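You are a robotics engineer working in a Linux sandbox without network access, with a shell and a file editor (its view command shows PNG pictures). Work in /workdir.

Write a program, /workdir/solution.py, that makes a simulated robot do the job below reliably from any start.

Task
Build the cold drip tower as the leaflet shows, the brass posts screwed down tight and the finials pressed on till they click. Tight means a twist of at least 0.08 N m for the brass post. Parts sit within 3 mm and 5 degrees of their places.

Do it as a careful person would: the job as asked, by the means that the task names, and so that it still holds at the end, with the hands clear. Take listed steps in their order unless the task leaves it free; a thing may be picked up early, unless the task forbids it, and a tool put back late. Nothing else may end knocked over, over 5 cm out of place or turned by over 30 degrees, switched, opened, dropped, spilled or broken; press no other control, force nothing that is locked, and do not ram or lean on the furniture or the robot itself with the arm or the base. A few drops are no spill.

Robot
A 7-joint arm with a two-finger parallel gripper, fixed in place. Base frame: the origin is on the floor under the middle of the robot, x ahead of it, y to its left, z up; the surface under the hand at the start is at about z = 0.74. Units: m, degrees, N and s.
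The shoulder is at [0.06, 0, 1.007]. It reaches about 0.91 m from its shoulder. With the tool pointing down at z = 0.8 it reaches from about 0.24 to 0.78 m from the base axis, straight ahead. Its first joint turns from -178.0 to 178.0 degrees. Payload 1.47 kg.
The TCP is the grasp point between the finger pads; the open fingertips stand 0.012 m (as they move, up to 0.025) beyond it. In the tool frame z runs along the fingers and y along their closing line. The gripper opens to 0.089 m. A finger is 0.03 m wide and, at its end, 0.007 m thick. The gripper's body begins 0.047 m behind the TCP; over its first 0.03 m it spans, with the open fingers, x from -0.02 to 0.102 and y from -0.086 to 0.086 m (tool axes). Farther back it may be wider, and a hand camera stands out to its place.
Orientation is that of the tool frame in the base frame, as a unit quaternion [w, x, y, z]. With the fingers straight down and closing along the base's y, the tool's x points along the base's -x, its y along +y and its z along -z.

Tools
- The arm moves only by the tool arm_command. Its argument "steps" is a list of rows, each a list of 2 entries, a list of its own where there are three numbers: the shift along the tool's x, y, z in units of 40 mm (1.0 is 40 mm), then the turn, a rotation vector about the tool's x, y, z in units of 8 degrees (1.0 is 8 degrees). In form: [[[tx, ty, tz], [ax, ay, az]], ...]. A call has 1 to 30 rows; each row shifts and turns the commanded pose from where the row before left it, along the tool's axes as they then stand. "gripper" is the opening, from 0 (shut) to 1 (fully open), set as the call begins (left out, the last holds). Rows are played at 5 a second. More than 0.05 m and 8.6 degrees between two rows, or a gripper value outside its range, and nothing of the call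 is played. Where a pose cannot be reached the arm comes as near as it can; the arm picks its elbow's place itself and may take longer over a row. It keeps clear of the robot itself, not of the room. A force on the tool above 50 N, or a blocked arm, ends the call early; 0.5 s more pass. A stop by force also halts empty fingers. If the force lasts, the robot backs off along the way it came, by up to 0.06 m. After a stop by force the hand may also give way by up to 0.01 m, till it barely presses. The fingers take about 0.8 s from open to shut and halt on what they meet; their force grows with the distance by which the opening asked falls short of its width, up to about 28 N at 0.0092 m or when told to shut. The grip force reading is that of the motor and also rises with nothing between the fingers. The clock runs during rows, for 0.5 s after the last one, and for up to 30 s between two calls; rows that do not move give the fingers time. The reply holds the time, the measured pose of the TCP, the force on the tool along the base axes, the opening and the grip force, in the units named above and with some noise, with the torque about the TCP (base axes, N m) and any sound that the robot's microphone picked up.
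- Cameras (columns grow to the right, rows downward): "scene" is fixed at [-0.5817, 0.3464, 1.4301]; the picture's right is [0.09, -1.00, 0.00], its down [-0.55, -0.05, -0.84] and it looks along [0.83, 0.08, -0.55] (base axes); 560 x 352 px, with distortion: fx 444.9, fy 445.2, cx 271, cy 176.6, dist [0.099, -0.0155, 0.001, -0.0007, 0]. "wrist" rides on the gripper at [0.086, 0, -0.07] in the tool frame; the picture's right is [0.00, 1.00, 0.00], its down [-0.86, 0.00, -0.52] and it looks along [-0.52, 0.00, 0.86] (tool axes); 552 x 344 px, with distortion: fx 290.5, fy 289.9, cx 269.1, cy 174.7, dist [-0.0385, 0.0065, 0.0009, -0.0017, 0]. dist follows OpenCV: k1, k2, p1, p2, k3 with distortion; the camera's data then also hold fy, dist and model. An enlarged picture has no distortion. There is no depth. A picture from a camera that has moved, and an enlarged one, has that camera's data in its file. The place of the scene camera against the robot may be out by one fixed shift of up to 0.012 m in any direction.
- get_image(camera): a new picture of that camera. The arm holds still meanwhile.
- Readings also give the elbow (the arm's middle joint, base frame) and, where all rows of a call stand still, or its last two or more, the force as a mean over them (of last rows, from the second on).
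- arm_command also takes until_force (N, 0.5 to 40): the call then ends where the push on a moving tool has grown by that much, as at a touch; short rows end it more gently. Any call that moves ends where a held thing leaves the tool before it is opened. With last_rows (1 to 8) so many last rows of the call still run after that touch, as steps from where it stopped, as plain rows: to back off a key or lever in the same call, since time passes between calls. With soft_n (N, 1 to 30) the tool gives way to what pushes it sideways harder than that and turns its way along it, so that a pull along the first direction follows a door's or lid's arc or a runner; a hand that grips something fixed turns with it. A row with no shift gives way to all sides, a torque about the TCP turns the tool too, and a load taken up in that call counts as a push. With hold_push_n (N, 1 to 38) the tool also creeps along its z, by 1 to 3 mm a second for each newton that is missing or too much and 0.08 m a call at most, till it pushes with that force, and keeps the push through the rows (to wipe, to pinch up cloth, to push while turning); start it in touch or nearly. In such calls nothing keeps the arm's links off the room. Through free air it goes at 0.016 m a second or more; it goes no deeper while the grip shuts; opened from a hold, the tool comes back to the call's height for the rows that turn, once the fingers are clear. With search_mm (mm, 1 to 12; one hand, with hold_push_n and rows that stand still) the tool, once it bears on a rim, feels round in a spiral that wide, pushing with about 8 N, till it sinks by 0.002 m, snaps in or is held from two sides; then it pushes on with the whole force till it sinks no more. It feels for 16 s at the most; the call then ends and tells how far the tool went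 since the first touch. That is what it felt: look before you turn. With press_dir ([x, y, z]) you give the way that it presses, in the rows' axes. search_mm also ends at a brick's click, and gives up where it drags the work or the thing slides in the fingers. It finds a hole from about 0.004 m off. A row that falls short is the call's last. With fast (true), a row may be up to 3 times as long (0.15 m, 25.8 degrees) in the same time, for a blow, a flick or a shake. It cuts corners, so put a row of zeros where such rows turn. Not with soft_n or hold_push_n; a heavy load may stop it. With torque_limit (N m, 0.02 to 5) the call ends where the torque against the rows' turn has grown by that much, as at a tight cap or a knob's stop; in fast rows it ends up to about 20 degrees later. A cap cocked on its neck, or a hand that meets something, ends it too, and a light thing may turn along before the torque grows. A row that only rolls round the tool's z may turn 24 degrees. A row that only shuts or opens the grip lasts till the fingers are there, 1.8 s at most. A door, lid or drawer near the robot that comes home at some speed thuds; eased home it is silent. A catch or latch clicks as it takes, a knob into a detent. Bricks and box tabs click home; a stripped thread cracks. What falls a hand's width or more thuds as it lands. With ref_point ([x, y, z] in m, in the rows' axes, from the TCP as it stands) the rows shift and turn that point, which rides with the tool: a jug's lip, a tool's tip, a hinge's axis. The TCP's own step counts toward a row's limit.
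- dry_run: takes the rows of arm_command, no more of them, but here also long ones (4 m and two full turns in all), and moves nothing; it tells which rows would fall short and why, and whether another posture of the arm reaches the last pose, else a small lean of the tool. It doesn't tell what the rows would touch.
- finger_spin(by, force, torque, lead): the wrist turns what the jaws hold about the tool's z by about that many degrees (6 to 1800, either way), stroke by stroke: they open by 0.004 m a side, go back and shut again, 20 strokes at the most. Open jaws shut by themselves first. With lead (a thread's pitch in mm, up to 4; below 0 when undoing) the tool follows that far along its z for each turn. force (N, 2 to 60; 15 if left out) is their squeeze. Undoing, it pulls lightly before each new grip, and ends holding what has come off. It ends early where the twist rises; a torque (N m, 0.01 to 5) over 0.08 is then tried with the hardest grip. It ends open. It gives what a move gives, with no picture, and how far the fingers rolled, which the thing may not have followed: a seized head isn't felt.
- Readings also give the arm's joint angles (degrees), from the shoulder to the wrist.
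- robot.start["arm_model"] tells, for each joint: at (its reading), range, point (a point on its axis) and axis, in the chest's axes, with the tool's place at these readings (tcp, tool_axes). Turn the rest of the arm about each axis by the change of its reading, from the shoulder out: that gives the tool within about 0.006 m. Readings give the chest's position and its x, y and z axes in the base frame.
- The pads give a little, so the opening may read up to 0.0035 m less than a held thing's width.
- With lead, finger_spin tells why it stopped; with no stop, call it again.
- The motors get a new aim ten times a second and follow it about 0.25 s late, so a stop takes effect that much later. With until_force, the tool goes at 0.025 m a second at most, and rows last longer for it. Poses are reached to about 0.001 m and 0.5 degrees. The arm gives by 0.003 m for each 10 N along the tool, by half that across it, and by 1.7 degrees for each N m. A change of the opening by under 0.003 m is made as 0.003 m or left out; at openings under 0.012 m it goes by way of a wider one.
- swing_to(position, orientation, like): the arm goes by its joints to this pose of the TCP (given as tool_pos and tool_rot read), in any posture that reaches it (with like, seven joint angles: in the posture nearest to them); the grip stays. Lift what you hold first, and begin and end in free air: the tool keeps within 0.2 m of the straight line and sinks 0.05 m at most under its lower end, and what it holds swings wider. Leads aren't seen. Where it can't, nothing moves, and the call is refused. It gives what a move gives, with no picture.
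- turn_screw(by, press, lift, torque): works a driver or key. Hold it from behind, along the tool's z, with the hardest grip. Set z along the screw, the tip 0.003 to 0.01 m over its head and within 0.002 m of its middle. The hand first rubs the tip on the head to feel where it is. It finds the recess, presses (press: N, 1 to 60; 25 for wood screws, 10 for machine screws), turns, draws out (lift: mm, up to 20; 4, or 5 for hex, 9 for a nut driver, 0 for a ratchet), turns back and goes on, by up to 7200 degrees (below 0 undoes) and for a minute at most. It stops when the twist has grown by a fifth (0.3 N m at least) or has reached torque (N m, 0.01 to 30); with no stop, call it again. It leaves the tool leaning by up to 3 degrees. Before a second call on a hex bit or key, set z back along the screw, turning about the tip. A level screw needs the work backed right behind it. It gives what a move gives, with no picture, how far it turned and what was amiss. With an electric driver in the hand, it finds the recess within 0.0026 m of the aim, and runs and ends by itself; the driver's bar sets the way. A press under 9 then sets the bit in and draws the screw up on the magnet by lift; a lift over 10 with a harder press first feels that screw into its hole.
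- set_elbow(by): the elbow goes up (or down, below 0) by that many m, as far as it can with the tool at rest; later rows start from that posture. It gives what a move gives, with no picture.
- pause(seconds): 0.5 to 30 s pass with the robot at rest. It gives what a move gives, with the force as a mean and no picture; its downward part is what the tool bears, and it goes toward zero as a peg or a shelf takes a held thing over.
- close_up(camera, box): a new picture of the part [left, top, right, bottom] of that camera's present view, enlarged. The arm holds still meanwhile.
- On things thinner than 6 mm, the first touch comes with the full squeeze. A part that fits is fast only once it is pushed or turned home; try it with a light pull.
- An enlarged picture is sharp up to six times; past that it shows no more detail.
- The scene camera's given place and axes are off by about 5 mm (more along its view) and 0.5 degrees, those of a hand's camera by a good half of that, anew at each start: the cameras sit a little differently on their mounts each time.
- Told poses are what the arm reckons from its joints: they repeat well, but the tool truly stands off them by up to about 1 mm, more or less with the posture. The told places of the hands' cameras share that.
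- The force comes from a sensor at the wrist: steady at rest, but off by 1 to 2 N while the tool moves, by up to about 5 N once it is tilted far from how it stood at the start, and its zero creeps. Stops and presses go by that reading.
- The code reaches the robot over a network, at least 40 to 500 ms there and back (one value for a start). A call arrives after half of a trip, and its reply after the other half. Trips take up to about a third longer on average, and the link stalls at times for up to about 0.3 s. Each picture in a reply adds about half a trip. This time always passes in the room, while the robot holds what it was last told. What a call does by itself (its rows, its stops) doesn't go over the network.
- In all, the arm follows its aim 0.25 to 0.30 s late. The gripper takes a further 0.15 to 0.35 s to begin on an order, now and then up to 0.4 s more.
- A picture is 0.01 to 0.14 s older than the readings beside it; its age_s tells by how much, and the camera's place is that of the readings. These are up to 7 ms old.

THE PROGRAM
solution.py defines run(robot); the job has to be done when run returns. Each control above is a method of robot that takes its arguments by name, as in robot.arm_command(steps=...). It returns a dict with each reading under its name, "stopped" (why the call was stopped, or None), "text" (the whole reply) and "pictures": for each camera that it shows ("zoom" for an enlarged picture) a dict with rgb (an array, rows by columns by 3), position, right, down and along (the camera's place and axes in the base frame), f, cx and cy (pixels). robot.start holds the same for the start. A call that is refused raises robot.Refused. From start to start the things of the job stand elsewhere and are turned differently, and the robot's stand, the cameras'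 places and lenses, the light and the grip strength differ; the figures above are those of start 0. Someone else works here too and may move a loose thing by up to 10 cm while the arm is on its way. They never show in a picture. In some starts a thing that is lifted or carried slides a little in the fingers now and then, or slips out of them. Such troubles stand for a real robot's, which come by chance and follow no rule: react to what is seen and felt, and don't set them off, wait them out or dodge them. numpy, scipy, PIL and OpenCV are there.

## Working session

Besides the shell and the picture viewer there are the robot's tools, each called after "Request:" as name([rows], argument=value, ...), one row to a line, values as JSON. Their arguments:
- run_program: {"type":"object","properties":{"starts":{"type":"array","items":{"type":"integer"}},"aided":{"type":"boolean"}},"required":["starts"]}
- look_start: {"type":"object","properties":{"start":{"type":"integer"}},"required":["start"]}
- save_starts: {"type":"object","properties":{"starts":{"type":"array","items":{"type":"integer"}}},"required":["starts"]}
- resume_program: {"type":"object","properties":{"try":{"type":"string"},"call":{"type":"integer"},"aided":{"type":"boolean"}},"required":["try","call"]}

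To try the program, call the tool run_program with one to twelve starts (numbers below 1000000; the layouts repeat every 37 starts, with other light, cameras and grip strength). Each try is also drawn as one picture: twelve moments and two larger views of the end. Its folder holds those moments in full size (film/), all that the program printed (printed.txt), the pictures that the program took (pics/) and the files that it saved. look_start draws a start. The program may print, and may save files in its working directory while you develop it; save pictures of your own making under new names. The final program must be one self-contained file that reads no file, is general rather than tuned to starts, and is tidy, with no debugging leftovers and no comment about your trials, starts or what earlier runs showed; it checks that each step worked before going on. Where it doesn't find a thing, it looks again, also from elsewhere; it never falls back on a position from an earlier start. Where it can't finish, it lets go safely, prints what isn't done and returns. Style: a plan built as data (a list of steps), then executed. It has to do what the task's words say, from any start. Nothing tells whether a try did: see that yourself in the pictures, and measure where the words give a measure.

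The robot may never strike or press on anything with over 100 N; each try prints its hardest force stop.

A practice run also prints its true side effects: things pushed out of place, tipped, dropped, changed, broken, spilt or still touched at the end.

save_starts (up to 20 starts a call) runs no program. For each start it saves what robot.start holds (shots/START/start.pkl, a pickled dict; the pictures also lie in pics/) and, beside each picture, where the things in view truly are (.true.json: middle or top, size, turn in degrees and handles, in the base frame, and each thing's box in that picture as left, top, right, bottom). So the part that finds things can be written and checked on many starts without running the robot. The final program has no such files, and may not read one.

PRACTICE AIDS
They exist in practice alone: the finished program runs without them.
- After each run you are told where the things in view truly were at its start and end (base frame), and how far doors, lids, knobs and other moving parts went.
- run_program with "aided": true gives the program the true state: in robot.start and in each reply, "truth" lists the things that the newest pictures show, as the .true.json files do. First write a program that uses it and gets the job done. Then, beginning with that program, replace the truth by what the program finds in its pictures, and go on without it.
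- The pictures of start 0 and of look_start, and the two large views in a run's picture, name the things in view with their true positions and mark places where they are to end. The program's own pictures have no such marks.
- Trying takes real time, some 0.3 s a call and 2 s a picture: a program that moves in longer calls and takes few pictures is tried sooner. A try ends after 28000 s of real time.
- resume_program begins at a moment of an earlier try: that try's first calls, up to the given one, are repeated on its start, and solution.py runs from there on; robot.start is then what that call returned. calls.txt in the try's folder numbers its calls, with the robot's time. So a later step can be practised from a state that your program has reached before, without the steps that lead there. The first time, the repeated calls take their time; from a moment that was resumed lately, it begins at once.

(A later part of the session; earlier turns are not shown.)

```bash
cd /workdir && cat src/a_shapes.py src/c_search.py
```

```text
"""Builds the cold drip tower of the leaflet.

The wrist camera finds every thing by matching the edges of a model of it. The steps of PLAN are then done
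one by one: look again, choose a hold that is free at both ends, carry, set down by touch, check.
Lengths are in metres and angles in degrees, except that shapes and holds are written in millimetres.
"""
from collections import Counter, namedtuple
from contextlib import suppress
from copy import copy
from dataclasses import dataclass, replace
from functools import cache, cached_property, partial
from itertools import cycle, product
from time import process_time

import cv2
import numpy as np
from scipy.ndimage import maximum_filter1d, uniform_filter1d
from scipy.spatial.transform import Rotation, Slerp

cv2.setNumThreads(1)

MM = 0.001
TABLE = 0.74
X, Y, Z = np.eye(3)


# ---------------------------------------------------------------- poses (4 x 4 matrices)

def shift(offset):
    pose = np.eye(4)
    pose[:3, 3] = offset
    return pose


def turn(axis, degrees=1.0):
    pose = np.eye(4)
    pose[:3, :3] = Rotation.from_rotvec(np.radians(degrees) * np.asarray(axis)).as_matrix()
    return pose


def inverse(pose):
    return np.linalg.inv(pose)


def carry(poses, points):
    """The points as moved by a pose, or by each of several."""
    return points @ np.swapaxes(poses[..., :3, :3], -1, -2) + poses[..., None, :3, 3]


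def local(pose, points):
    """The points in the frame of the pose."""
    return (points - pose[:3, 3]) @ pose[:3, :3]


def dot(a, b):
    return np.einsum("...i,...i->...", a, b)


def norm(vectors):
    return np.sqrt(dot(vectors, vectors))


def unit(vectors):
    return vectors / np.maximum(norm(vectors), 1e-12)[..., None]


def rotation_vector(start, end):
    return Rotation.from_matrix(start[:3, :3].T @ end[:3, :3]).as_rotvec(degrees=True)


def angle(a, b):
    return np.degrees(np.arccos(np.clip(dot(unit(a), unit(b)), -1, 1)))


def azimuth_of(vector):
    return np.degrees(np.arctan2(vector[1], vector[0]))


def spread_out(items, count):
    """About that many of the items, from all over them."""
    return items[np.arange(len(items)) * 0.618 % 1 * len(items) < count]


def spaced(start, end, step):
    """Middles of equal pieces, none longer than step, of the line from start to end."""
    count = max(1, int(np.ceil(np.linalg.norm(np.subtract(end, start)) / step)))
    return np.linspace(start, end, 2 * count + 1)[1::2]


# ---------------------------------------------------------------- solids

class Outline:
    """Signed distance to closed plane curves, negative inside."""
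    MARGIN = 100

    def __init__(self, loops):
        corners = np.vstack(loops)
        self.cell = max(0.25, float(np.ptp(corners, axis=0).max()) / 500)
        self.low = corners.min(0) - self.MARGIN
        size = ((corners.max(0) + self.MARGIN - self.low) / self.cell).astype(int)
        inside = np.zeros(size[::-1], np.uint8)
        cv2.fillPoly(inside, [np.int32(16 * (loop - self.low) / self.cell) for loop in loops], 1, shift=4)
        outer, inner = (cv2.distanceTransform(m, cv2.DIST_L2, 5) for m in (1 - inside, inside))
        self.table = np.int16(np.round(20 * (outer - inner + inside)))

    def __call__(self, a, b):
        column, row = ((v / (MM * self.cell) + float(0.5 - low / self.cell)).clip(0, size - 1).astype(np.int32)
                       for v, low, size in zip((a, b), self.low, self.table.shape[::-1]))
        return self.table.take(row * self.table.shape[1] + column) * np.float32(MM * self.cell / 20)


class Piece:
    """A simple solid. Each short bit of its `edges` is four vectors: place, run, and the normals of the two faces."""

    @cached_property
    def ball(self):
        """The centre and the radius of a ball round it."""
        points = self.edges[:, 0] * MM
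        centre = (points.min(0) + points.max(0)) / 2
        return centre, norm(points - centre).max()

    def blocks(self, points, rays):
        """Whether the ray from each of the points meets it."""
        centre, reach = self.ball
        nearest = dot(centre - points, rays)
        near = (norm(points + nearest[:, None] * rays - centre) < reach) & (nearest > -reach)
        if near.any():
            steps = np.float32(nearest[near, None] + spaced(-reach, reach, max(0.0025, reach / 25))).clip(0)
            probes = np.float32(points[near].T)[..., None] + steps * np.float32(rays[near].T)[..., None]
            near[near] = self.distance(np.moveaxis(probes, 0, -1)).min(1) < -0.0001
        return near


class Turned(Piece):
    """A body of revolution about z; the profile (r, z) runs with the material on its left."""

    def __init__(self, profile, place=np.eye(4), glass=False):
        profile = np.array(profile, float)
        self.place, self.glass = place, glass
        self.outline = Outline([profile, profile * [-1, 1]])
        step = np.clip(np.ptp(profile, axis=0).max() / 20, 1.5, 4)
        normals = unit(np.diff(profile, axis=0))[:, ::-1] * [1, -1]
        edges = []
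        for corner, before, after in zip(profile[1:], normals, normals[1:]):
            around = spaced(0, 2 * np.pi, min(step / corner[0], 0.4))
            level = self.swept([2 * np.pi * corner[0] / len(around), 0], around + np.pi / 2)
            edges.append([self.swept(corner, around), level, self.swept(before, around), self.swept(after, around)])
        around, half = np.radians(np.arange(0, 360, 7.5)), np.radians(3.75)
        for start, end, normal in zip(profile, profile[1:], normals):
            points = spaced(start, end, step)
            for point in points:
                edges.append([self.swept(point, around), self.swept((end - start) / len(points), around),
                              self.swept(normal, around - half), self.swept(normal, around + half)])
        self.edges = np.concatenate([np.stack(edge, 1) for edge in edges])

    @staticmethod
    def swept(point, around):
        return np.column_stack([point[0] * np.cos(around), point[0] * np.sin(around), point[1] + 0 * around])

    def distance(self, points):
        return self.outline(np.sqrt(points[..., 0] ** 2 + points[..., 1] ** 2), points[..., 2])


class Slab(Piece):
    """A plate from z = 0 to its thickness; the loops (x, y) run with the material on their left."""

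    def __init__(self, loops, thickness, place=np.eye(4)):
        loops = [np.array(loop, float) for loop in loops]
        self.place, self.half, self.glass = place, thickness * MM / 2, False
        self.outline = Outline(loops)
        step = max(3, np.ptp(loops[0], axis=0).max() / 40)
        edges = []
        for loop in loops:
            corners = np.column_stack([loop, np.zeros(len(loop))])
            ends = np.roll(corners, -1, axis=0)
            normals = np.cross(unit(ends - corners), Z)
            for start, end, normal, before in zip(corners, ends, normals, np.roll(normals, 1, axis=0)):
                points, heights = spaced(start, end, step), spaced(0, thickness, step)
                for point in points:
                    edges.append([point, (end - start) / len(points), normal, -Z])
                    edges.append([point + thickness * Z, (end - start) / len(points), normal, Z])
                edges += [[start + z * Z, thickness / len(heights) * Z, before, normal] for z in heights]
        self.edges = np.array(edges)

    def distance(self, points):
        beside = self.outline(points[..., 0], points[..., 1])
        above = np.abs(points[..., 2] - self.half) - self.half
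        return np.minimum(np.maximum(beside, above), 0) + np.sqrt(beside.clip(0) ** 2 + above.clip(0) ** 2)


class Shape:
    """A solid made of pieces, and of faint ones that aren't looked for in pictures.

    It looks the same after a turn by `period` about z (0: after any turn).
    """

    def __init__(self, *pieces, faint=(), period=0):
        self.pieces, self.period = (*pieces, *faint), period
        edges = []
        for piece in pieces:
            placed = piece.edges @ piece.place[:3, :3].T
            placed[:, 0] = placed[:, 0] * MM + piece.place[:3, 3]
            edges.append(placed)
        self.points, self.ways, *self.normals = np.concatenate(edges).transpose(1, 0, 2)
        self.sharp = angle(*self.normals) > 35
        self.outward = unit(sum(self.normals))
        self.skin = self.points[np.unique(np.round(self.points / 0.006), axis=0, return_index=True)[1]]
        self.core = 0.35 * self.skin.mean(0) + 0.65 * spread_out(self.skin, 17)
        self.filling = 0.15 * self.skin.mean(0) + 0.85 * spread_out(self.skin, 50)
        self.height = self.points[:, 2].max()
        self.radius = norm(self.points[:, :2]).max()
        self.size = np.hypot(2 * self.radius, self.height)

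    def distance(self, points):
        return np.min([piece.distance(local(piece.place, points)) for piece in self.pieces], axis=0)

    def resting(self, tilt, spin=0):
        """Its pose on a level support at z = 0, with its middle over the origin."""
        pose = turn(Y, tilt) @ turn(Z, spin) @ shift(-self.height / 2 * Z)
        return shift(-carry(pose, self.points)[:, 2].min() * Z) @ pose

    @cached_property
    def stable_tilts(self):
        """The tilts at which it stays on a level support; upright comes first."""
        tilts = [0]
        if not self.period:
            section = np.float32([norm(self.points[:, :2]), self.points[:, 2]]).T
            hull = cv2.approxPolyDP(cv2.convexHull(np.vstack([section, section * np.float32([-1, 1])])), 3e-4, True)
            mass = [0, self.skin[:, 2].mean()]
            for start, end in zip(hull[:, 0], np.roll(hull[:, 0], -1, axis=0)):
                way = unit(end - start)
                tilt = np.degrees(np.arctan2(abs(way[1]), way[0]))
                footing = min(way @ (mass - start), way @ (end - mass))
                if way[1] > -0.01 and way[0] < 0.99 and footing > 0.08 * self.resting(tilt)[2, 3]:
                    tilts.append(tilt)
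        return tilts

    def attitudes(self, tilt, step):
        """Resting poses, `step` degrees apart, that give all the ways it can look at that tilt."""
        yaws = spaced(0, 360, step / max(np.sin(np.radians(tilt)), 1e-6))
        return [turn(Z, yaw) @ self.resting(tilt, spin - yaw) for yaw in yaws for spin in spaced(0, self.period, step)]


@dataclass(eq=False)
class Thing:
    """A shape in a place; the origin of a part is the middle of its foot."""
    kind: str
    pose: np.ndarray

    @property
    def shape(self):
        return SHAPES[self.kind]

    @property
    def middle(self):
        return self.pose[:3, 3] + self.pose[:3, 2] * self.shape.height / 2

    @property
    def skin(self):
        return carry(self.pose, self.shape.skin)

    def distance(self, points):
        return self.shape.distance(local(self.pose, points))


def arc(radius, first, last, centre=(0, 0)):
    around = np.radians(spaced(first, last, min(20, 170 / radius)))
    return np.column_stack([np.cos(around), np.sin(around)]) * radius + centre


def rectangle(left, near, right, far):
    return [(left, near), (right, near), (right, far), (left, far)]


def pegs(radius, height, feet):
    peg = Turned([(0, 0), (radius, 0), (radius, height - 1), (radius - 1, height), (0, height)])
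    for foot in feet:
        peg.place = shift(np.array(foot) * MM)
        yield copy(peg)


def post(shoulder):
    top = shoulder + 23
    return Shape(Turned([(0, 14), (4.5, 14), (4.5, 0), (8.4, 0), (9, 0.6), (9, shoulder - 0.6), (8.4, shoulder),
                         (4, shoulder), (4, top - 2), (2.5, top), (0, top)]))


def yoke(bore):
    arm = np.vstack([arc(31.5, -60, -24.4), [(28.7, -13), (62, -13)], arc(13, -90, 90, (62, 0)),
                     [(62, 13), (28.7, 13)], arc(31.5, 24.4, 60)])
    thirds = [turn(Z, degrees)[:2, :2].T for degrees in (0, 120, 240)]
    holes = [arc(5, 360, 0, (62, 0)) @ third for third in thirds]
    return Shape(Slab([np.vstack([arm @ third for third in thirds]), arc(bore, 360, 0), *holes], 12), period=120)


CORNERS = [turn(Z, degrees) @ shift(62 * MM * X) for degrees in (0, 120, 240)]
SHAPES = {
    "base": Shape(Turned([(0, 0), (85, 0), (85, 22.5), (83.5, 24), (34.8, 24), (34.8, 30), (31, 30), (30, 24),
                          (0, 24)]),
                  *pegs(4, 13.2, [corner[:3, 3] / MM + 24 * Z for corner in CORNERS]), period=120),
    "rack": Shape(Slab([rectangle(-100, -95, 100, 95)], 12),
                  faint=pegs(3.7, 8, product((-70, 0, 70), (-65, 0, 65), [12])), period=180),
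    "leaflet": Shape(Slab([rectangle(-210, 0, 210, 300)], 3, turn(X, 60)),
                     Slab([rectangle(-210, 0, 210, 186)], 2), period=360),
    "robot": Shape(Turned([(0, 0), (70, 0), (70, 180), (95, 220), (95, 320), (0, 320)])),
    "cup": Shape(Turned([(0, 0), (30, 0), (30, 7), (16, 7), (16, 37), (10.5, 37), (10.5, 7), (0, 7)])),
    "brass post": post(88),
    "black post": post(105),
    "walnut yoke": yoke(17.7),
    "maple yoke": yoke(9.8),
    "flask": Shape(Turned([(0, 0), (26.5, 0), (28, 1.5), (28, 45.5), (20, 62), (20, 72), (17.3, 72), (17, 62),
                           (0, 62)])),
    "brew cylinder": Shape(Turned([(0, 0), (16.5, 0), (16.5, 15), (27, 15), (27, 69), (23.6, 69), (23.6, 19),
                                   (0, 19)], glass=True),
                           Turned([(27, 20), (27, 18), (27.5, 18), (27.5, 23), (27, 23), (27, 20)])),
    "sieve": Shape(Turned([(0, 0), (20.3, 0), (22, 2), (22, 34), (27, 34), (27, 43), (19.5, 43), (18.4, 42),
                           (18.2, 3), (0, 3)])),
    "spreader": Shape(Turned([(0, 0), (17.5, 0), (17.5, 8), (24, 8), (24, 17), (0, 17)])),
    "finial": Shape(Turned([(0, 12), (4.3, 12), (4.3, 1.2), (5.5, 0), (8.5, 0), (9, 0.5), (9, 12.5), (8.5, 12.5),
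                            (10.5, 16.5), (10.5, 22), (8, 27), (3.5, 29), (0, 29)])),
    "valve": Shape(Turned([(0, 0), (1.5, 0), (3, 13), (8, 13), (9, 14), (9, 30), (19, 30), (19, 38.4), (18.4, 39),
                           (6, 39), (6, 47.5), (4.5, 49), (0, 49)])),
    "water cylinder": Shape(Turned([(7, 5), (7, 0), (29, 0), (29, 10), (7, 10), (7, 5)]),
                            Turned([(29, 10), (29, 68), (26.3, 68), (26.3, 10)], glass=True)),
    "lid": Shape(Turned([(0, 0), (25, 0), (25, 6.6), (28.9, 6.6), (28.9, 11.8), (28, 13), (8, 13), (10, 19), (10, 27),
                         (8, 29), (0, 29)])),
}


# ---------------------------------------------------------------- finding things

# How many there are of each kind, in the order of the search; its colour against the table's; how much that varies.
Kind = namedtuple("Kind", "count colour spread")
KINDS = {
    "base": Kind(1, (-0.39, 0.02, -0.37), 1.2),
    "leaflet": Kind(1, (-0.19, -0.05, 0.41), 1.0),
    "rack": Kind(1, (-0.31, 0.17, 0.23), 1.0),
    "walnut yoke": Kind(1, (-0.38, 0.02, -0.33), 1.0),
    "maple yoke": Kind(1, (-0.29, 0.15, 0.33), 1.0),
    "spreader": Kind(1, (-0.12, -0.15, 0.48), 0.8),
    "flask": Kind(1, (-0.47, 0.41, -0.57), 1.3),
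    "cup": Kind(1, (-0.34, 0.24, -0.14), 1.5),
    "lid": Kind(1, (-0.45, 0.15, -0.58), 1.5),
    "water cylinder": Kind(1, (-0.12, 0.08, -0.36), 1.6),
    "sieve": Kind(1, (-0.15, -0.13, -0.15), 1.3),
    "brew cylinder": Kind(1, (-0.03, -0.06, -0.12), 1.0),
    "black post": Kind(3, (-0.26, 0.04, -1.0), 1.2),
    "brass post": Kind(3, (-0.55, 0.89, -0.22), 1.7),
    "valve": Kind(1, (-0.40, 0.68, -0.11), 1.8),
    "finial": Kind(3, (-0.39, 0.71, -0.19), 1.6),
}
USUAL_TILTS = {"finial": [84, 0], "valve": [0, 60]}
SUPPORTS = {"rack": 0.012, "base": 0.024}
LEVEL = freedom((2, 2, 0), (0, 0, 4))
LYING = freedom((2, 2, 0.7), (3, 3, 5))
SEEN, FAINT, GONE = 0.5, 0.4, 0.12


def grid(low, high, step, height=TABLE):
    xs, ys = (spaced(a, b, step * 1.0001) for a, b in zip(low, high))
    return np.stack(np.meshgrid(xs, ys, height, indexing="ij"), -1).reshape(-1, 3)


def leaning_tilts(kind):
    return range(8, 41, 8) if SHAPES[kind].period else range(12, 180, 12)


def overlap(first, second, depth=0.004):
    apart = norm(first.middle - second.middle)
    if apart > (first.shape.size + second.shape.size) / 2:
        return False
    if apart < 0.012 and first.shape.period == second.shape.period:
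        return True
    return min(first.distance(second.skin).min(), second.distance(first.skin).min()) < -depth


def in_sight(thing, views, blockers):
    """How many times over the views would show the thing."""
    probes = carry(thing.pose, thing.shape.core)
    return sum((view.shows(probes) & ~hidden(probes, view.eye, blockers)).mean() for view in views)


def settle(thing, views, known, reach, fewest):
    """Fits a loose thing to the views, a lying one also end for end; returns how well it then agrees."""
    views = [view for view in views if view.shows(thing.skin[::10]).any()]
    lying = abs(thing.pose[2, 2]) < 0.999
    pivot, spread = thing.skin.mean(0), (LYING if lying else LEVEL) * np.clip(len(views), 1, 2)
    rivals = [Thing(thing.kind, shift(pivot) @ turn(Z, yaw) @ shift(-pivot) @ thing.pose)
              for yaw in (0, 180)[:1 + lying]]
    for rival in rivals:
        fit([rival], views, spread, known, reaches=np.geomspace(reach, 0.8, 7))
    values = [agreement(rival, views, known, fewest=fewest)[0] for rival in rivals]
    thing.pose = rivals[np.argmax(values)].pose
    return max(values)


def home_in(thing, views, span):
    """Brings a large thing close to its edges by trying all level shifts and turns in a span that shrinks."""
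    while span > 0.004:
        offsets, pivot = grid([-span] * 2, [span] * 2, span / 3.5, 0), thing.skin.mean(0)
        poses = [shift(pivot) @ turn(Z, yaw) @ shift(-pivot) @ thing.pose
                 for yaw in np.degrees(np.linspace(-1.6, 1.6, 5) * span / thing.shape.size)]
        values = np.array([agreement(Thing(thing.kind, pose), views, (), offsets, span / 3.5) for pose in poses])
        turned, shifted = np.unravel_index(values.argmax(), values.shape)
        thing.pose, span = shift(offsets[shifted]) @ poses[turned], 0.5 * span


def realign(thing, views, known, span):
    """Gets a fit that has caught on a neighbouring edge onto the right one, by trying all level shifts in that span."""
    offsets = grid([-span] * 2, [span] * 2, span / 4.5, 0)
    values = agreement(thing, views, known, offsets, span / 4) - 12 * norm(offsets)
    thing.pose = shift(offsets[values.argmax()]) @ thing.pose
    fit([thing], views, LEVEL, known, reaches=np.geomspace(span / 2 / MM, 0.6, 4))


def slid(thing, view, pinch, downs):
    """The held thing as the view shows it, and how well that agrees.

    It may have slid in one of the directions `downs`, or swung about the y axis of the frame `pinch`.
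    """
    lengths, rough = np.arange(0, 0.024, 0.0008), []
    for swing, down in product(range(-32, 33, 2), downs):
        trial = Thing(thing.kind, pinch @ turn(Y, swing) @ inverse(pinch) @ thing.pose)
        costs = 0.04 + 4 * lengths + 0.006 * abs(swing)
        values = agreement(trial, [view], (), np.outer(lengths, down), 0.001) - costs
        best = values.argmax()
        rough.append((values[best], costs[best], Thing(thing.kind, shift(lengths[best] * down) @ trial.pose)))
    matches = []
    for _, cost, trial in [(0, 0, copy(thing)), *sorted(rough, key=lambda match: -match[0])[:8]]:
        fit([trial], [view], freedom((0.2, 0.3, 0.2), (0.5, 0.8, 0.5)), (), pinch[:3, :3], (1.5, 1, 0.7, 0.5))
        matches.append((trial, agreement(trial, [view], slack=0.0005)[0] - cost))
    return max(matches, key=lambda match: match[1])


Calibration = namedtuple("Calibration", "value base mount")


def calibration(base, views, mount):
    """The base's pose and the camera's mount, fitted to the views together from these first guesses."""
    base = copy(base)
    for view in views:
        view.pose = view.told @ mount
    for stage, reaches in enumerate(((8, 6, 4, 3, 2), (3, 2, 1.5, 1.5, 1), (1.5, 1, 0.8, 0.6))):
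        if stage == 1:
            base.pose = max((base.pose @ turn(Z, yaw) for yaw in range(-60, 60, 3)),
                            key=lambda pose: agreement(Thing("base", pose), views)[0])
        mount = mount @ fit([base], views, freedom((5, 5, 0), (0, 0, 5)), reaches=reaches,
                            mount_spread=freedom((4, 4, 8), (0.5, 0.5, 0.5)))
    return Calibration(agreement(base, views)[0], base, mount)


def best_calibration(base, views):
    """The base's rim has several edges side by side, so the fit starts from many depths, then anew from the best."""
    tries = [calibration(base, views, shift(depth * MM * Z)) for depth in range(-15, 16, 6)]
    for offset in (0 * X, X, -X, Y, -Y, Z, -Z, 0 * X):
        best = max(tries, key=lambda one: one.value)
        tries.append(calibration(best.base, views, best.mount @ shift(0.003 * offset)))
    return max(tries, key=lambda one: one.value)


class Tabletop:
    """The green top as a set of pictures shows it."""

    def __init__(self, views):
        samples = colour(np.vstack([view.rgb[view.open][::200] for view in views]))
        self.colour = np.median(samples[samples[:, 0] > np.percentile(samples[:, 0], 80)], axis=0)
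        for _ in range(3):
            self.colour = np.median(samples[self.green(samples)], axis=0)
        spots = grid((-0.4, -1), (1.1, 1), 0.01)
        mask = np.uint8(self.bare(spots, views)).reshape(150, 200)
        _, labels, stats, _ = cv2.connectedComponentsWithStats(cv2.morphologyEx(mask, cv2.MORPH_OPEN, np.ones((3, 3))))
        top = labels.ravel() == 1 + stats[1:, cv2.CC_STAT_AREA].argmax()
        self.corners = cv2.boxPoints(cv2.minAreaRect(np.float32(spots[top, :2])))

    def green(self, colours):
        return norm((colours - self.colour) / [0.09, 0.22, 2]) < 1

    def bare(self, spots, views):
        """Whether most of the views that show each spot see the top there."""
        return 0 < sum(view.shows(spots) * (2 * self.green(colour(lookup(view.soft, view.project(spots) / 2))) - 1)
                       for view in views)

    def plain(self, view):
        """Which pixels of the halved picture show the top with no edge nearby."""
        edges = norm(np.float32(view.edge_field(2)[..., :2])) > 60
        return self.green(colour(view.soft)) & (cv2.dilate(np.uint8(edges), np.ones((21, 21))) == 0)

    def inset(self, spots):
        """How far the spots lie within the top's edge."""
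        inward = unit(np.roll(self.corners, -1, axis=0) - self.corners)
        return np.min([(spots[..., :2] - corner) @ way for corner, way in zip(self.corners, inward)], axis=0)


class Search:
    """Looks through pictures for one kind of thing.

    A thing that has fallen over catches the light differently, so its colour is given some leeway.
    """

    def __init__(self, kind, views, top, known, fallen=False):
        self.kind, self.shape, self.top, self.known = kind, SHAPES[kind], top, known
        self.leeway = 0.3 * fallen
        opaque = [thing for thing in known if not thing.shape.period and not thing.kind.endswith("cylinder")]
        self.views = views = [view.without(opaque) for view in views]
        self.slack = np.clip(min(self.shape.size / 25, self.shape.radius / 4), 0.002, 0.013)
        self.fewest = min(1.2, 0.6 * len(views))
        self.share = 0.38 / KINDS[kind].spread
        self.masks = {view: view.open[::2, ::2] * (2 * np.int8(self.coloured(view.soft) & ~top.plain(view)) - 1)
                      for view in views}

    def coloured(self, rgb):
        """Which pixels have the kind's colour; glaring ones have lost much of theirs, unless the kind is dark."""
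        _, usual, spread = KINDS[self.kind]
        glare = np.interp(rgb.max(-1), (180, 250), (0, 1.3)) * (usual[2] > 0)
        return norm((colour(rgb) - self.top.colour - usual) / [0.13, 0.25, 0.7]) < spread + glare + self.leeway

    def find(self, patches, tilts, count, least):
        """Up to `count` things that rest on spots of these patches, the best matches first."""
        attitudes = [self.shape.attitudes(tilt, np.degrees(4 * self.slack / self.shape.size)) for tilt in tilts]
        leads = [lead for spots in patches for poses in attitudes for lead in self.leads(spots, poses)]
        leads.sort(key=lambda lead: -lead[0])
        matches, found, near = [], [], 0.6 * self.shape.radius + 0.005
        while leads and len(matches) < 6 + 6 * count + len(tilts):
            same = [thing for _, thing in leads if norm(thing.middle - leads[0][1].middle) < near]
            leads = [lead for lead in leads if norm(lead[1].middle - same[0].middle) >= near]
            if not any(overlap(same[0], other, 0.008) for other in self.known if other.kind not in SUPPORTS):
                matches += [(self.match(thing), thing) for thing in same[:3]]
        matches.sort(key=lambda match: -match[0])
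        self.matches = matches  #DEV
        for value, thing in (match for match in matches if self.top.inset(match[1].middle) > 0):
            if value > least and len(found) < count and not any(overlap(thing, other) for other in self.known + found):
                realign(thing, self.views, self.known, np.clip(self.shape.size / 45, 0.002, 0.006))
                found.append(thing)
        return found

    def match(self, thing):
        """Fits a lead to the views; returns how well it then agrees."""
        if self.shape.period:
            home_in(thing, self.views, 2.2 * self.slack)
        return settle(thing, self.views, self.known, 3 if self.shape.period else 1.5 * self.slack / MM, self.fewest)

    def perches(self, tower, lowest, highest):
        """The places between these heights at which a thing could be caught on the tower."""
        middle, step = tower[0].middle[:2], 1.5 * self.slack
        spots = grid(middle - 0.075, middle + 0.075, step, spaced(lowest, highest, step))
        return spots[np.min([thing.distance(spots) for thing in tower], axis=0) < self.shape.radius]

    def patches(self, centre, radius, rises=(0,)):
        """The places on the table, the rack and the base, in sets so small that a thing looks alike all over each."""
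        side = 40 * self.slack
        for middle in grid(centre[:2] - radius, centre[:2] + radius, side):
            spots = middle + grid([-side / 2] * 2, [side / 2] * 2, 1.5 * self.slack, 0)
            spots = spots[(norm(spots[:, :2] - centre[:2]) < radius) & (self.top.inset(spots) > -0.005)]
            for thing in self.known:
                if thing.kind in SUPPORTS:
                    beside = thing.distance(spots + 0.006 * Z)
                    raised = spots[beside < 0.012] * (X + Y) + (thing.pose[2, 3] + SUPPORTS[thing.kind]) * Z
                    spots = np.vstack([spots[beside > 0], raised])
                elif len(spots) and norm(thing.middle - middle) < thing.shape.size + side:
                    spots = spots[thing.distance(spots + 0.006 * Z) > 0.004]
            spots = np.vstack([spots + rise * Z for rise in rises])
            if len(spots):
                yield spots[spots[:, 2] > TABLE - 0.002]

    def shares(self, spots, probes, views):
        """For each spot: the share of the probes in sight that have the kind's colour."""
        found = np.array([lookup(self.masks[view], view.project_shifted(probes, spots) / 2) for view in views])
        return (found == 1).sum((0, 2)) / np.maximum((found != 0).sum((0, 2)), 0.6 * len(probes))

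    def alike(self, spots, probes, views):
        return spots[self.shares(spots, probes, views) > self.share]

    def leads(self, spots, poses):
        """Pairs of rough agreement, in edges and in colour, and thing; the poses are all tilted alike."""
        views = [view for view in self.views if view.shows(np.vstack([spots, spots + self.shape.height * Z])).any()]
        if views and len(poses) > 1 and not self.shape.period:
            spots = self.alike(spots, carry(poses[0], self.shape.height / 2 * Z + 0.004 * np.eye(3)), views)
        for pose in poses if views and len(spots) else ():
            core = carry(pose, self.shape.core)
            here = self.alike(spots[self.top.inset(spots[:, None] + core).min(1) > -0.03], core, views)
            if not len(here):
                continue
            middle = here.mean(0)
            edges = agreement(Thing(self.kind, shift(middle) @ pose), views, (), here - middle, self.slack, self.fewest)
            here, edges = here[edges > 0.2], edges[edges > 0.2]
            values = edges + self.shares(here, carry(pose, self.shape.filling), views)
            for _ in range(3):
                if values.any():
                    best = here[values.argmax()]
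                    yield values.max(), Thing(self.kind, shift(best) @ pose)
                    values[norm(here - best) < 2 * self.shape.radius] = 0
```

```bash
cd /workdir && cat src/b_vision.py src/d_motion.py
```

```text
# ---------------------------------------------------------------- the hand

FINGER = np.array([(0, 0), (8, 0), (8, -19), (13, -19), (14, -36), (24, -40), (34, -55), (34, -75), (0, -75)]) * MM
FINGER_HALF_WIDTH = 0.016
WIDEST = 0.089


def fingertip(opening):
    """How far the fingertips stand beyond the TCP: they swing on links of 55 mm."""
    return np.sqrt(0.055 ** 2 - (opening / 2 - 0.0089) ** 2) - 0.0294


def finger_sections(opening, outline, count):
    """Sections through both fingers, in the tool frame."""
    y, z = (outline + [opening / 2, fingertip(opening)]).T
    return np.array([np.column_stack([x + 0 * y, side * y, z]) for side in (-1, 1)
                     for x in np.linspace(-FINGER_HALF_WIDTH, FINGER_HALF_WIDTH, count)])


# ---------------------------------------------------------------- pictures

class View:
    """An undistorted picture of the wrist camera; `mount` corrects the camera's told place."""

    def __init__(self, picture, tool, opening, mount):
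        self.rgb = np.uint8(picture["rgb"])
        self.f, self.centre = picture["f"], np.array([picture["cx"], picture["cy"]])
        self.told, self.mount = camera_pose(picture), mount
        self.pose = self.told @ mount
        self.fields = {}
        blocked = np.ones(self.rgb.shape[:2], np.uint8)
        blocked[3:-3, 3:-3] = 0
        grown = FINGER + 0.001 * np.sign(FINGER - [0.004, -0.01])
        for section in carry(tool, finger_sections(opening, grown, 17)):
            cv2.fillPoly(blocked, [np.int32(self.project(section))], 1)
        self.open = cv2.dilate(blocked, np.ones((5, 5))) == 0

    @property
    def eye(self):
        return self.pose[:3, 3]

    def project(self, points):
        points = local(self.pose, points)
        return points[..., :2] / points[..., 2:].clip(0.01) * self.f + self.centre

    def project_shifted(self, points, offsets):
        """The points' pixels after each of many shifts."""
        x, y, z = (np.float32(shifts)[:, None] + np.float32(places)
                   for shifts, places in zip((offsets @ self.pose[:3, :3]).T, local(self.pose, points).T))
        scale = np.float32(self.f) / z.clip(0.01)
        return np.moveaxis([x * scale, y * scale] + np.float32(self.centre)[:, None, None], 0, -1)

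    def across(self, points, ways):
        """Vectors in the picture, square to the edges that run through these points and as long as they look."""
        return (self.project(points + MM * ways) - self.project(points))[:, ::-1] * [1, -1]

    def pixel_size(self, point):
        return max(0.01, (point - self.eye) @ self.pose[:3, 2]) / self.f

    def shows(self, points):
        return lookup(self.open, self.project(points))

    def edge_field(self, scale):
        """Per pixel: the doubled direction of its edge, as long as the edge is clear, and whether it is in sight."""
        if scale not in self.fields:
            small = cv2.resize(np.float32(self.rgb), None, fx=1 / scale, fy=1 / scale, interpolation=cv2.INTER_AREA)
            small = cv2.GaussianBlur(np.sqrt(small + 20), (0, 0), 0.7)
            small -= 0.6 * small.mean(2, keepdims=True)
            gx, gy = (cv2.Sobel(small, -1, *order, scale=0.125) for order in ((1, 0), (0, 1)))
            xx, yy, xy = (cv2.GaussianBlur((a * b).sum(2), (0, 0), 0.7) for a, b in ((gx, gx), (gy, gy), (gx, gy)))
            energy = xx + yy + 4 * np.percentile(xx + yy, 30) + 0.0015
            sight = cv2.resize(np.float32(self.open), small.shape[1::-1], interpolation=cv2.INTER_AREA) > 0.99
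            field = np.dstack([xx - yy, 2 * xy, energy]) * (sight / energy)[..., None]
            self.fields[scale] = np.int8(np.round(100 * field))
        return self.fields[scale]

    def without(self, things):
        """The same view with the pixels of these things out of sight."""
        view, free = copy(self), np.uint8(self.open)
        for thing in things:
            if self.shows(thing.skin).any():
                cv2.fillConvexPoly(free, cv2.convexHull(np.int32(self.project(thing.skin) + 0.5)), 0)
        view.open = cv2.erode(free, np.ones((3, 3))) > 0
        return view

    @cached_property
    def soft(self):
        """The picture at half its size."""
        return cv2.pyrDown(self.rgb)


def colour(rgb):
    """The logarithms of green over red, of green over blue, and of green."""
    logs = np.log(rgb + np.float32(4))
    return logs[..., 1:2] - logs[..., [0, 2, 1]] * np.float32([1, 1, 0])


def camera_pose(picture):
    pose = shift(picture["position"])
    pose[:3, :3] = Rotation.from_matrix(np.column_stack([picture[k] for k in ("right", "down", "along")])).as_matrix()
    return pose


def lookup(image, pixels):
    column, row = ((pixels[..., i] + 0.5).clip(0, image.shape[1 - i] - 1).astype(np.int32) for i in (0, 1))
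    return image.reshape(-1, *image.shape[2:]).take(row * image.shape[1] + column, axis=0)


def stitched(whole, tiles):
    """The whole picture at twice its size, with the detail of the enlarged tiles."""
    sharp = dict(whole, f=2 * whole["f"], cx=2 * whole["cx"], cy=2 * whole["cy"])
    size = 2 * np.array(whole["rgb"].shape[1::-1])

    def laid(picture, image):
        scale = sharp["f"] / picture["f"]
        onto = [[scale, 0, sharp["cx"] - scale * picture["cx"]], [0, scale, sharp["cy"] - scale * picture["cy"]]]
        return cv2.warpAffine(np.float32(image), np.array(onto), size, flags=cv2.INTER_CUBIC)

    coarse = laid(whole, whole["rgb"])
    total, weights = 0.01 * coarse, 0.01
    for tile in tiles:
        inner = np.pad(np.ones(np.array(tile["rgb"].shape[:2]) - 6, np.uint8), 3)
        weight = laid(tile, cv2.distanceTransform(inner, cv2.DIST_C, 3).clip(0, 30))[..., None].clip(0)
        detail = laid(tile, tile["rgb"])
        total = total + weight * detail * (coarse * weight).sum((0, 1)) / (detail * weight).sum((0, 1))
        weights = weights + weight
    return dict(sharp, rgb=(total / weights + 0.5).clip(0, 255))


# ---------------------------------------------------------------- matching models to pictures

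def hidden(points, eye, blockers):
    rays, behind = unit(eye - points), np.zeros(len(points), bool)
    for blocker in blockers:
        ways = blocker.middle - points
        if (dot(ways, ways) - dot(ways, rays) ** 2 < blocker.shape.size ** 2 / 4).any():
            for piece in (piece for piece in blocker.shape.pieces if not piece.glass):
                frame = blocker.pose @ piece.place
                behind[~behind] = piece.blocks(local(frame, points[~behind]), rays[~behind] @ frame[:3, :3])
    return behind


def contour(thing, eye, blockers=(), most=400):
    """Points on the edges that the thing shows to the eye, and the edges' runs; those within its outline count less."""
    shape, axes = thing.shape, thing.pose[:3, :3]
    toward = (eye - thing.pose[:3, 3]) @ axes - shape.points
    first, second = (dot(normals, toward) > 0 for normals in shape.normals)
    drawn = spread_out(np.flatnonzero((first != second) | (shape.sharp & first)), most)
    lifted = carry(thing.pose, shape.points[drawn] + 0.0006 * shape.outward[drawn])
    seen = ~hidden(lifted, eye, [thing, *(other for other in blockers if other is not thing)])
    drawn, lifted = drawn[seen], lifted[seen]
    inner = (first & second)[drawn] | hidden(lifted, 2 * lifted - eye, [thing])
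    return carry(thing.pose, shape.points[drawn]), shape.ways[drawn] @ axes.T * np.where(inner, 0.25, 1)[:, None]


def agreement(thing, views, blockers=(), offsets=np.zeros((1, 3)), slack=0.001, fewest=0.3):
    """For each shift of the thing: how well the pictures show its edges, from 0 (by chance) to 1.

    With less of it in sight than `fewest` whole contours, the value falls off.
    """
    total, sight = np.zeros((2, len(offsets)))
    for view in views:
        if not view.shows(thing.skin[::10]).any():
            continue
        points, ways = contour(thing, view.eye, blockers, 400 if len(offsets) < 30 else 130)
        if len(points) < 8:
            continue
        across, pixels = view.across(points, ways), view.project_shifted(points, offsets)
        (nx, ny), weights = unit(across).T, norm(across) / norm(across).sum() * lookup(view.open, pixels)
        scale = 2 ** (round(2 * np.log2(max(1, slack / view.pixel_size(thing.middle)))) / 2)
        doubled_x, doubled_y, clear = np.moveaxis(lookup(view.edge_field(scale), (pixels + 0.5) / scale - 0.5), -1, 0)
        total += (weights * (doubled_x * (nx * nx - ny * ny) + doubled_y * (2 * nx * ny))).sum(1) / 100
        sight += (weights * clear).sum(1) / 100
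    return total / np.maximum(sight, fewest)


def nearest_edges(view, pixels, across, reach):
    """How far along `across` the likeliest edge lies from each pixel, and how clear it is."""
    steps = np.arange(-int(2 * reach) - 4, int(2 * reach) + 5) / 2
    line = np.float32(pixels[:, None] + steps[:, None] * across[:, None])
    side = np.float32(across[:, None, ::-1] * [1, -1])
    colours = np.mean([cv2.remap(view.rgb, line + k * side, None, cv2.INTER_CUBIC) for k in range(-2, 3)], axis=0)
    colours = cv2.GaussianBlur(colours, (5, 1), 1.0)
    slope = norm(colours[:, 2:] - colours[:, :-2])
    before, middle, after = slope[:, :-2], slope[:, 1:-1], slope[:, 2:]
    places = steps[2:-2] + (before - after) / np.minimum(before - 2 * middle + after, -1e-6) / 4
    clear = np.where((middle >= before) & (middle > after), middle ** 2 / (middle ** 2 + 50), 0)
    best = np.argmax(clear * np.exp(-2 * (places.clip(-99, 99) / reach) ** 2), axis=1)
    rows = np.arange(len(best))
    return places[rows, best].clip(-reach, reach), clear[rows, best]


def screw(values):
    return shift(values[:3]) @ turn(np.degrees(values[3:]))


def freedom(shifts, turns):
    """Spreads of a pose: along three axes in mm, about them in degrees."""
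    return np.r_[np.multiply(shifts, MM), np.radians(turns)] + 1e-9


RIGID = freedom((0, 0, 0), (0, 0, 0))


def fit(things, views, spread, blockers=(), axes=np.eye(3), reaches=(3, 2, 1.3, 0.8, 0.6), mount_spread=RIGID):
    """Moves the things as one body onto the pictures' edges. Returns what the camera's mount is off by."""
    spreads, moved, mount = np.r_[spread, mount_spread], np.zeros(12), np.eye(4)
    for reach in reaches:
        frame = shift(np.mean([thing.middle for thing in things], axis=0))
        frame[:3, :3] = axes
        slopes, gaps, weights = [np.zeros((0, 12))], [[]], [[]]
        for view, thing in product(views, things):
            points, ways = contour(thing, view.eye, [*blockers, *things])
            shown = view.shows(points)
            if shown.sum() < 5:
                continue
            points, across = points[shown], unit(view.across(points[shown], ways[shown]))
            pixels, size = view.project(points), view.pixel_size(thing.middle)
            span = max(1.5, reach * MM / size)
            gap, clear = nearest_edges(view, pixels, across, span)
            normal = np.column_stack([across, -(across * (pixels - view.centre)).sum(1) / view.f])
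            camera, rays = view.pose[:3, :3], points - view.eye
            pull = normal @ camera.T * (view.f / (rays @ camera[:, 2]))[:, None]
            slopes.append(np.hstack([pull @ axes, np.cross(points - frame[:3, 3], pull) @ axes,
                                     -pull @ camera, -np.cross(rays, pull) @ camera]))
            gaps.append(gap)
            weights.append(clear / (1 + (2.5 * gap / span) ** 2) / (1 + (0.0008 / size) ** 2))
        slope, gap, weight = np.vstack(slopes) * spreads, np.concatenate(gaps), np.concatenate(weights)
        weighted = slope.T * weight
        step = np.linalg.solve(weighted @ slope + np.eye(12), weighted @ gap - moved / spreads) * spreads
        moved += step
        for thing in things:
            thing.pose = frame @ screw(step[:6]) @ inverse(frame) @ thing.pose
        mount = mount @ screw(step[6:])
        for view in views:
            view.pose = view.pose @ screw(step[6:])
    return mount


# ---------------------------------------------------------------- the arm and the room round it

class Trouble(Exception):
    """Something did not go as meant; the step may be tried again."""


class Arm:
    """The arm's kinematics, for postures with the elbow up, clear of the joints' ends and of the robot's mast."""
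    LOWEST = np.array([-170, -55, 0, 24, -110, 12, -180])
    HIGHEST = np.array([108, 100, 0, 170, 110, 155, 180])
    ROLL_LIMIT = 162

    def __init__(self, start):
        model, chest = start["arm_model"], np.array(start["chest axes"]).T
        self.at = np.array(model["at"])
        self.points = np.array(model["point"]) @ chest.T + start["chest position"]
        self.axes = unit(np.array(model["axis"]) @ chest.T)
        self.tcp = chest @ model["tcp"] + start["chest position"]
        self.tool_axes = Rotation.from_matrix(chest @ np.array(model["tool_axes"]).T).as_matrix()
        self.foot = np.r_[self.points[0, :2], TABLE]

    def forward(self, joints):
        """For each set of joint angles: the tool's pose, a point on each joint's axis, and those axes."""
        rotation, offset = np.tile(np.eye(3), (len(joints), 1, 1)), np.zeros((len(joints), 3))
        points, axes = [], []
        for point, axis, change in zip(self.points, self.axes, np.radians(joints - self.at).T[..., None, None]):
            points.append(rotation @ point + offset)
            axes.append(rotation @ axis)
            skew = np.cross(np.eye(3), axis)
            rotation = rotation @ (np.eye(3) + np.sin(change) * skew + (1 - np.cos(change)) * (skew @ skew))
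            offset = points[-1] - rotation @ point
        tools = np.tile(np.eye(4), (len(joints), 1, 1))
        tools[:, :3, :3], tools[:, :3, 3] = rotation @ self.tool_axes, rotation @ self.tcp + offset
        return tools, np.stack(points, 1), np.stack(axes, 1)

    def solve(self, tools):
        """Joint angles for the tool's poses, and whether they reach them (whatever the last joint's range)."""
        place, way, used = tools[:, :3, 3], tools[:, :3, 2], [0, 1, 3, 4, 5]
        wrist = place - 0.2 * way - self.foot
        joints = np.tile([0.0, 15, 0, 100, 0, 65, 0], (len(tools), 1))
        joints[:, 0] = np.degrees(np.arctan2(wrist[:, 1], wrist[:, 0]))
        for _ in range(16):
            now, points, axes = self.forward(joints)
            error = np.hstack([place - now[:, :3, 3], 0.3 * (way - now[:, :3, 2])])
            if np.abs(error).max(initial=0) < 1e-4:
                break
            slope = np.concatenate([np.cross(axes, now[:, None, :3, 3] - points),
                                    0.3 * np.cross(axes, now[:, None, :3, 2])], 2)[:, used]
            step = np.linalg.solve(slope @ slope.transpose(0, 2, 1) + 1e-4 * np.eye(5), slope @ error[..., None])
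            joints[:, used] += np.degrees(step / np.maximum(1, np.abs(step).max(1, keepdims=True) / 0.4))[..., 0]
            joints = joints.clip(self.LOWEST, self.HIGHEST)
        along_x, along_y, _ = np.einsum("nij,ni->jn", now[:, :3, :3], tools[:, :3, 0])
        joints[:, 6] = np.degrees(np.arctan2(along_y, along_x))
        return joints, norm(error) < 0.001

    def forearm(self, joints):
        """Balls (x, y, z, radius) that fill the forearm and the wrist."""
        _, points, axes = self.forward(joints)
        centres = [points[:, 4] - back * axes[:, 4] for back in np.arange(0.05, 0.36, 0.05)]
        centres += [points[:, 5] + side * axes[:, 5] for side in (-0.035, 0.035)]
        return np.dstack([np.stack(centres, 1), np.full((len(joints), len(centres)), 0.065)])


def hand_balls(opening):
    """Balls (x, y, z, radius) that fill the hand, in the tool frame."""
    rim = [(0, -40), (0, -32), (0, -24), (0, -16), (0, -8), (0, 0), (3.5, 0), (7.2, 0), (8, -7), (8, -14), (13, -19),
           (13, -27), (14, -36)]
    pads = finger_sections(opening, np.array(rim) * MM, 5).reshape(-1, 3)
    half, tip = opening / 2 / MM, fingertip(opening) / MM
    quarter = [(6, half + 13, tip - 48, 13), (6, half + 22, tip - 60, 13), (0, 38 + 0.72 * half, -68, 19),
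               (10, 8, -59, 14), (10, 25, -59, 14), (10, 42, -59, 14), (0, 25, -85, 33), (0, 15, -120, 42)]
    balls = [(x * a, y * b, z, r) for x, y, z, r in quarter for a in (-1, 1) for b in (-1, 1)]
    balls += [(0, 0, -160, 48), (0, 0, -200, 52), (0, 0, -245, 56), (0, 0, -280, 50), (62, 0, -98, 16)]
    balls += [(x, y, z, r) for x, z, r in ((88, -78, 25), (-47, -82, 21), (-47, -108, 21)) for y in (-7, 7)]
    return np.vstack([np.pad(pads, ((0, 0), (0, 1))), np.unique(balls, axis=0) * MM])


def gaps(arm, tools, balls, obstacles):
    """For each pose of the tool: its joint angles, whether it is reached, and the gaps to the table and obstacles."""
    joints, reached = arm.solve(tools)
    forearm = arm.forearm(joints)
    centres = np.hstack([carry(tools, balls[:, :3]), forearm[..., :3]])
    radii = np.hstack([np.tile(balls[:, 3], (len(tools), 1)), forearm[..., 3]])
    columns = [(centres[..., 2] - radii).min(1) - TABLE]
    for obstacle in [Thing("robot", shift(arm.foot)), *obstacles]:
        distances = norm(centres - obstacle.middle) - obstacle.shape.size / 2 - radii
        near = distances < 0.04
        distances[near] = obstacle.distance(centres[near]) - radii[near]
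        columns.append(distances.min(1))
    return joints, reached, np.column_stack(columns)


def paced(path, stride):
    """Poses along a path, one row apart, closer together at its ends."""
    path = np.array(path)
    rotations = Rotation.from_matrix(path[:, :3, :3])
    turned = np.degrees((rotations[:-1].inv() * rotations[1:]).magnitude())
    marks = np.r_[0, np.cumsum(np.maximum(norm(np.diff(path[:, :3, 3], axis=0)) / stride, turned / 8) + 1e-6)]
    sizes = np.r_[0.5, np.ones(int(marks[-1])), 0.5] if marks[-1] > 0.3 else np.ones(1)
    at = (np.cumsum(sizes) / sizes.sum() * marks[-1]).clip(0, marks[-1])
    poses = np.array([shift([np.interp(mark, marks, path[:, i, 3]) for i in range(3)]) for mark in at])
    poses[:, :3, :3] = Slerp(marks, rotations)(at).as_matrix()
    return list(poses)


def raised(arm, path, needed, balls, obstacles, floor):
    """The path as one arch, at least as high as needed and clear of the obstacles; None if the arm can't follow it."""
    path = path.copy()
    for _ in range(30):
        arch = np.minimum(np.maximum.accumulate(needed), np.maximum.accumulate(needed[::-1])[::-1])
        path[:, 2, 3] = np.maximum(needed, uniform_filter1d(maximum_filter1d(arch, 3), 3))
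        _, reached, gap = gaps(arm, path, balls, obstacles)
        short = np.maximum(floor - gap[:, 0], 0.02 * (gap[:, 2:] < 0.02).any(1))
        if short.max() < 0.001:
            return path if reached[1:].all() and gap[1:, 1].min() > 0 else None
        needed = np.where(short > 0, path[:, 2, 3] + short, needed)
    return None


def route(arm, start, joints, goal, balls, obstacles, floor):
    """Three legs (up, across, down) with the joints turning evenly, and as low as can be; or None."""
    (last,), (reached,) = arm.solve(goal[None])
    if not reached or abs(last[6]) > arm.ROLL_LIMIT + 8:
        return None
    path = arm.forward(np.linspace(joints, last, 3 + int(np.abs(last - joints) @ [9, 9, 3, 9, 4, 4, 2] / 20)))[0]
    path[0], path[-1] = start, goal
    heights = path[:, 2, 3]
    low = np.r_[heights[0], np.full(len(path) - 2, min(heights[0], heights[-1])), heights[-1]]
    for needed in (low, heights):
        if (across := raised(arm, path, needed, balls, obstacles, floor)) is not None:
            return [[start, across[0]], across, [across[-1], goal]]
    return None


class Hand:
    """The robot's controls and its latest readings."""
    STILL = [[0, 0, 0], [0, 0, 0]]

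    def __init__(self, robot):
        self.robot, self.reading = robot, robot.start
        self.arm = Arm(robot.start)
        self.lens = robot.start["pictures"]["wrist"]
        self.camera = inverse(self.tool) @ camera_pose(self.lens)
        self.mount, self.asked, self.last_call = np.eye(4), None, process_time()

    def call(self, control, **arguments):
        try:
            reply = getattr(self.robot, control)(**arguments)
        except self.robot.Refused as refusal:
            raise Trouble(f"{control} was refused: {refusal}") from None
        self.reading, self.last_call = {**self.reading, **reply}, process_time()
        self.calls = getattr(self, 'calls', 0) + 1  #DEV
        if 'heard' in reply['text']: log('   HEARD', reply.get('heard'), control)  #DEV
        return reply

    def in_touch(self, tasks):
        """Hands out the tasks of a long computation, and keeps the link to the robot from falling silent."""
        for task in tasks:
            if process_time() > self.last_call + 20:
                self.call("pause", seconds=0.5)
            yield task

    @property
    def tool(self):
        pose = shift(self.reading["tool_pos"])
        pose[:3, :3] = Rotation.from_quat(self.reading["tool_rot"], scalar_first=True).as_matrix()
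        return pose

    @property
    def down(self):
        """The way down, in the tool's frame."""
        return -self.tool[2, :3]

    @property
    def opening(self):
        return self.reading["opening"]

    @property
    def joints(self):
        return np.array(self.reading["joint angles"])

    def rows(self, poses):
        return [[((after[:3, 3] - before[:3, 3]) @ before[:3, :3] / 0.04).tolist(),
                 (rotation_vector(before, after) / 8).tolist()] for before, after in zip([self.tool, *poses], poses)]

    def follow(self, legs, stride=0.045, **options):
        """Plays the legs and waits for the arm to settle; stops at the first call that ends early."""
        rows = self.rows([pose for leg in legs for pose in paced(leg, stride)]) + [self.STILL] * 2
        for first in range(0, len(rows), 30):
            reply = self.call("arm_command", steps=rows[first:first + 30], **options)
            if reply["stopped"]:
                break
        return reply

    def grip(self, opening):
        if opening != self.asked:
            self.call("arm_command", steps=[self.STILL] * 4, gripper=min(1.0, opening / WIDEST))
            self.asked = opening

    def raise_elbow(self):
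        elbow = self.arm.forward(self.arm.solve(self.tool[None])[0])[1][0, 3]
        if norm(elbow - self.reading["elbow"]) > 0.035:
            self.call("set_elbow", by=0.3)

    def picture(self, middle=(0.5, 0.5), share=1.0):
        """An undistorted picture of that share of the wrist camera's view."""
        size = np.array(self.lens["rgb"].shape[1::-1]) - 1
        share = np.clip(share, 1 / 6, 1)
        low = np.clip(np.subtract(middle, share / 2), 0, 1 - share)
        box = [int(edge) for edge in np.r_[low * size, (low + share) * size]]
        return self.call("close_up", camera="wrist", box=box)["pictures"]["zoom"]

    def view(self, things, margin=0.012):
        """A view enlarged on the things."""
        points = local(self.tool @ self.camera, np.vstack([thing.skin for thing in things]))
        corners = np.vstack([(points[:, :2] + side) / points[:, 2:].clip(0.02) for side in (-margin, margin)])
        pixels = corners * self.lens["f"] + [self.lens["cx"], self.lens["cy"]]
        shares = (pixels / self.lens["rgb"].shape[1::-1]).clip(0, 1)
        picture = self.picture((shares.min(0) + shares.max(0)) / 2, np.ptp(shares, axis=0).max())
        return View(picture, self.tool, self.opening, self.mount)

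    def wide_view(self):
        """All that the camera sees, in double detail."""
        whole, tiles = self.picture(), [self.picture(corner, 0.53) for corner in product((0, 1), (0, 1))]
        return View(stitched(whole, tiles), self.tool, self.opening, self.mount)

    def looking(self, point, azimuth, slant, distance):
        """The tool's pose that puts the camera that far from the point, looking at it."""
        camera = shift(point) @ turn(Z, azimuth) @ turn(Y, slant) @ shift(distance * Z) @ turn(unit(X - Y), 180)
        return camera @ inverse(self.camera)
```

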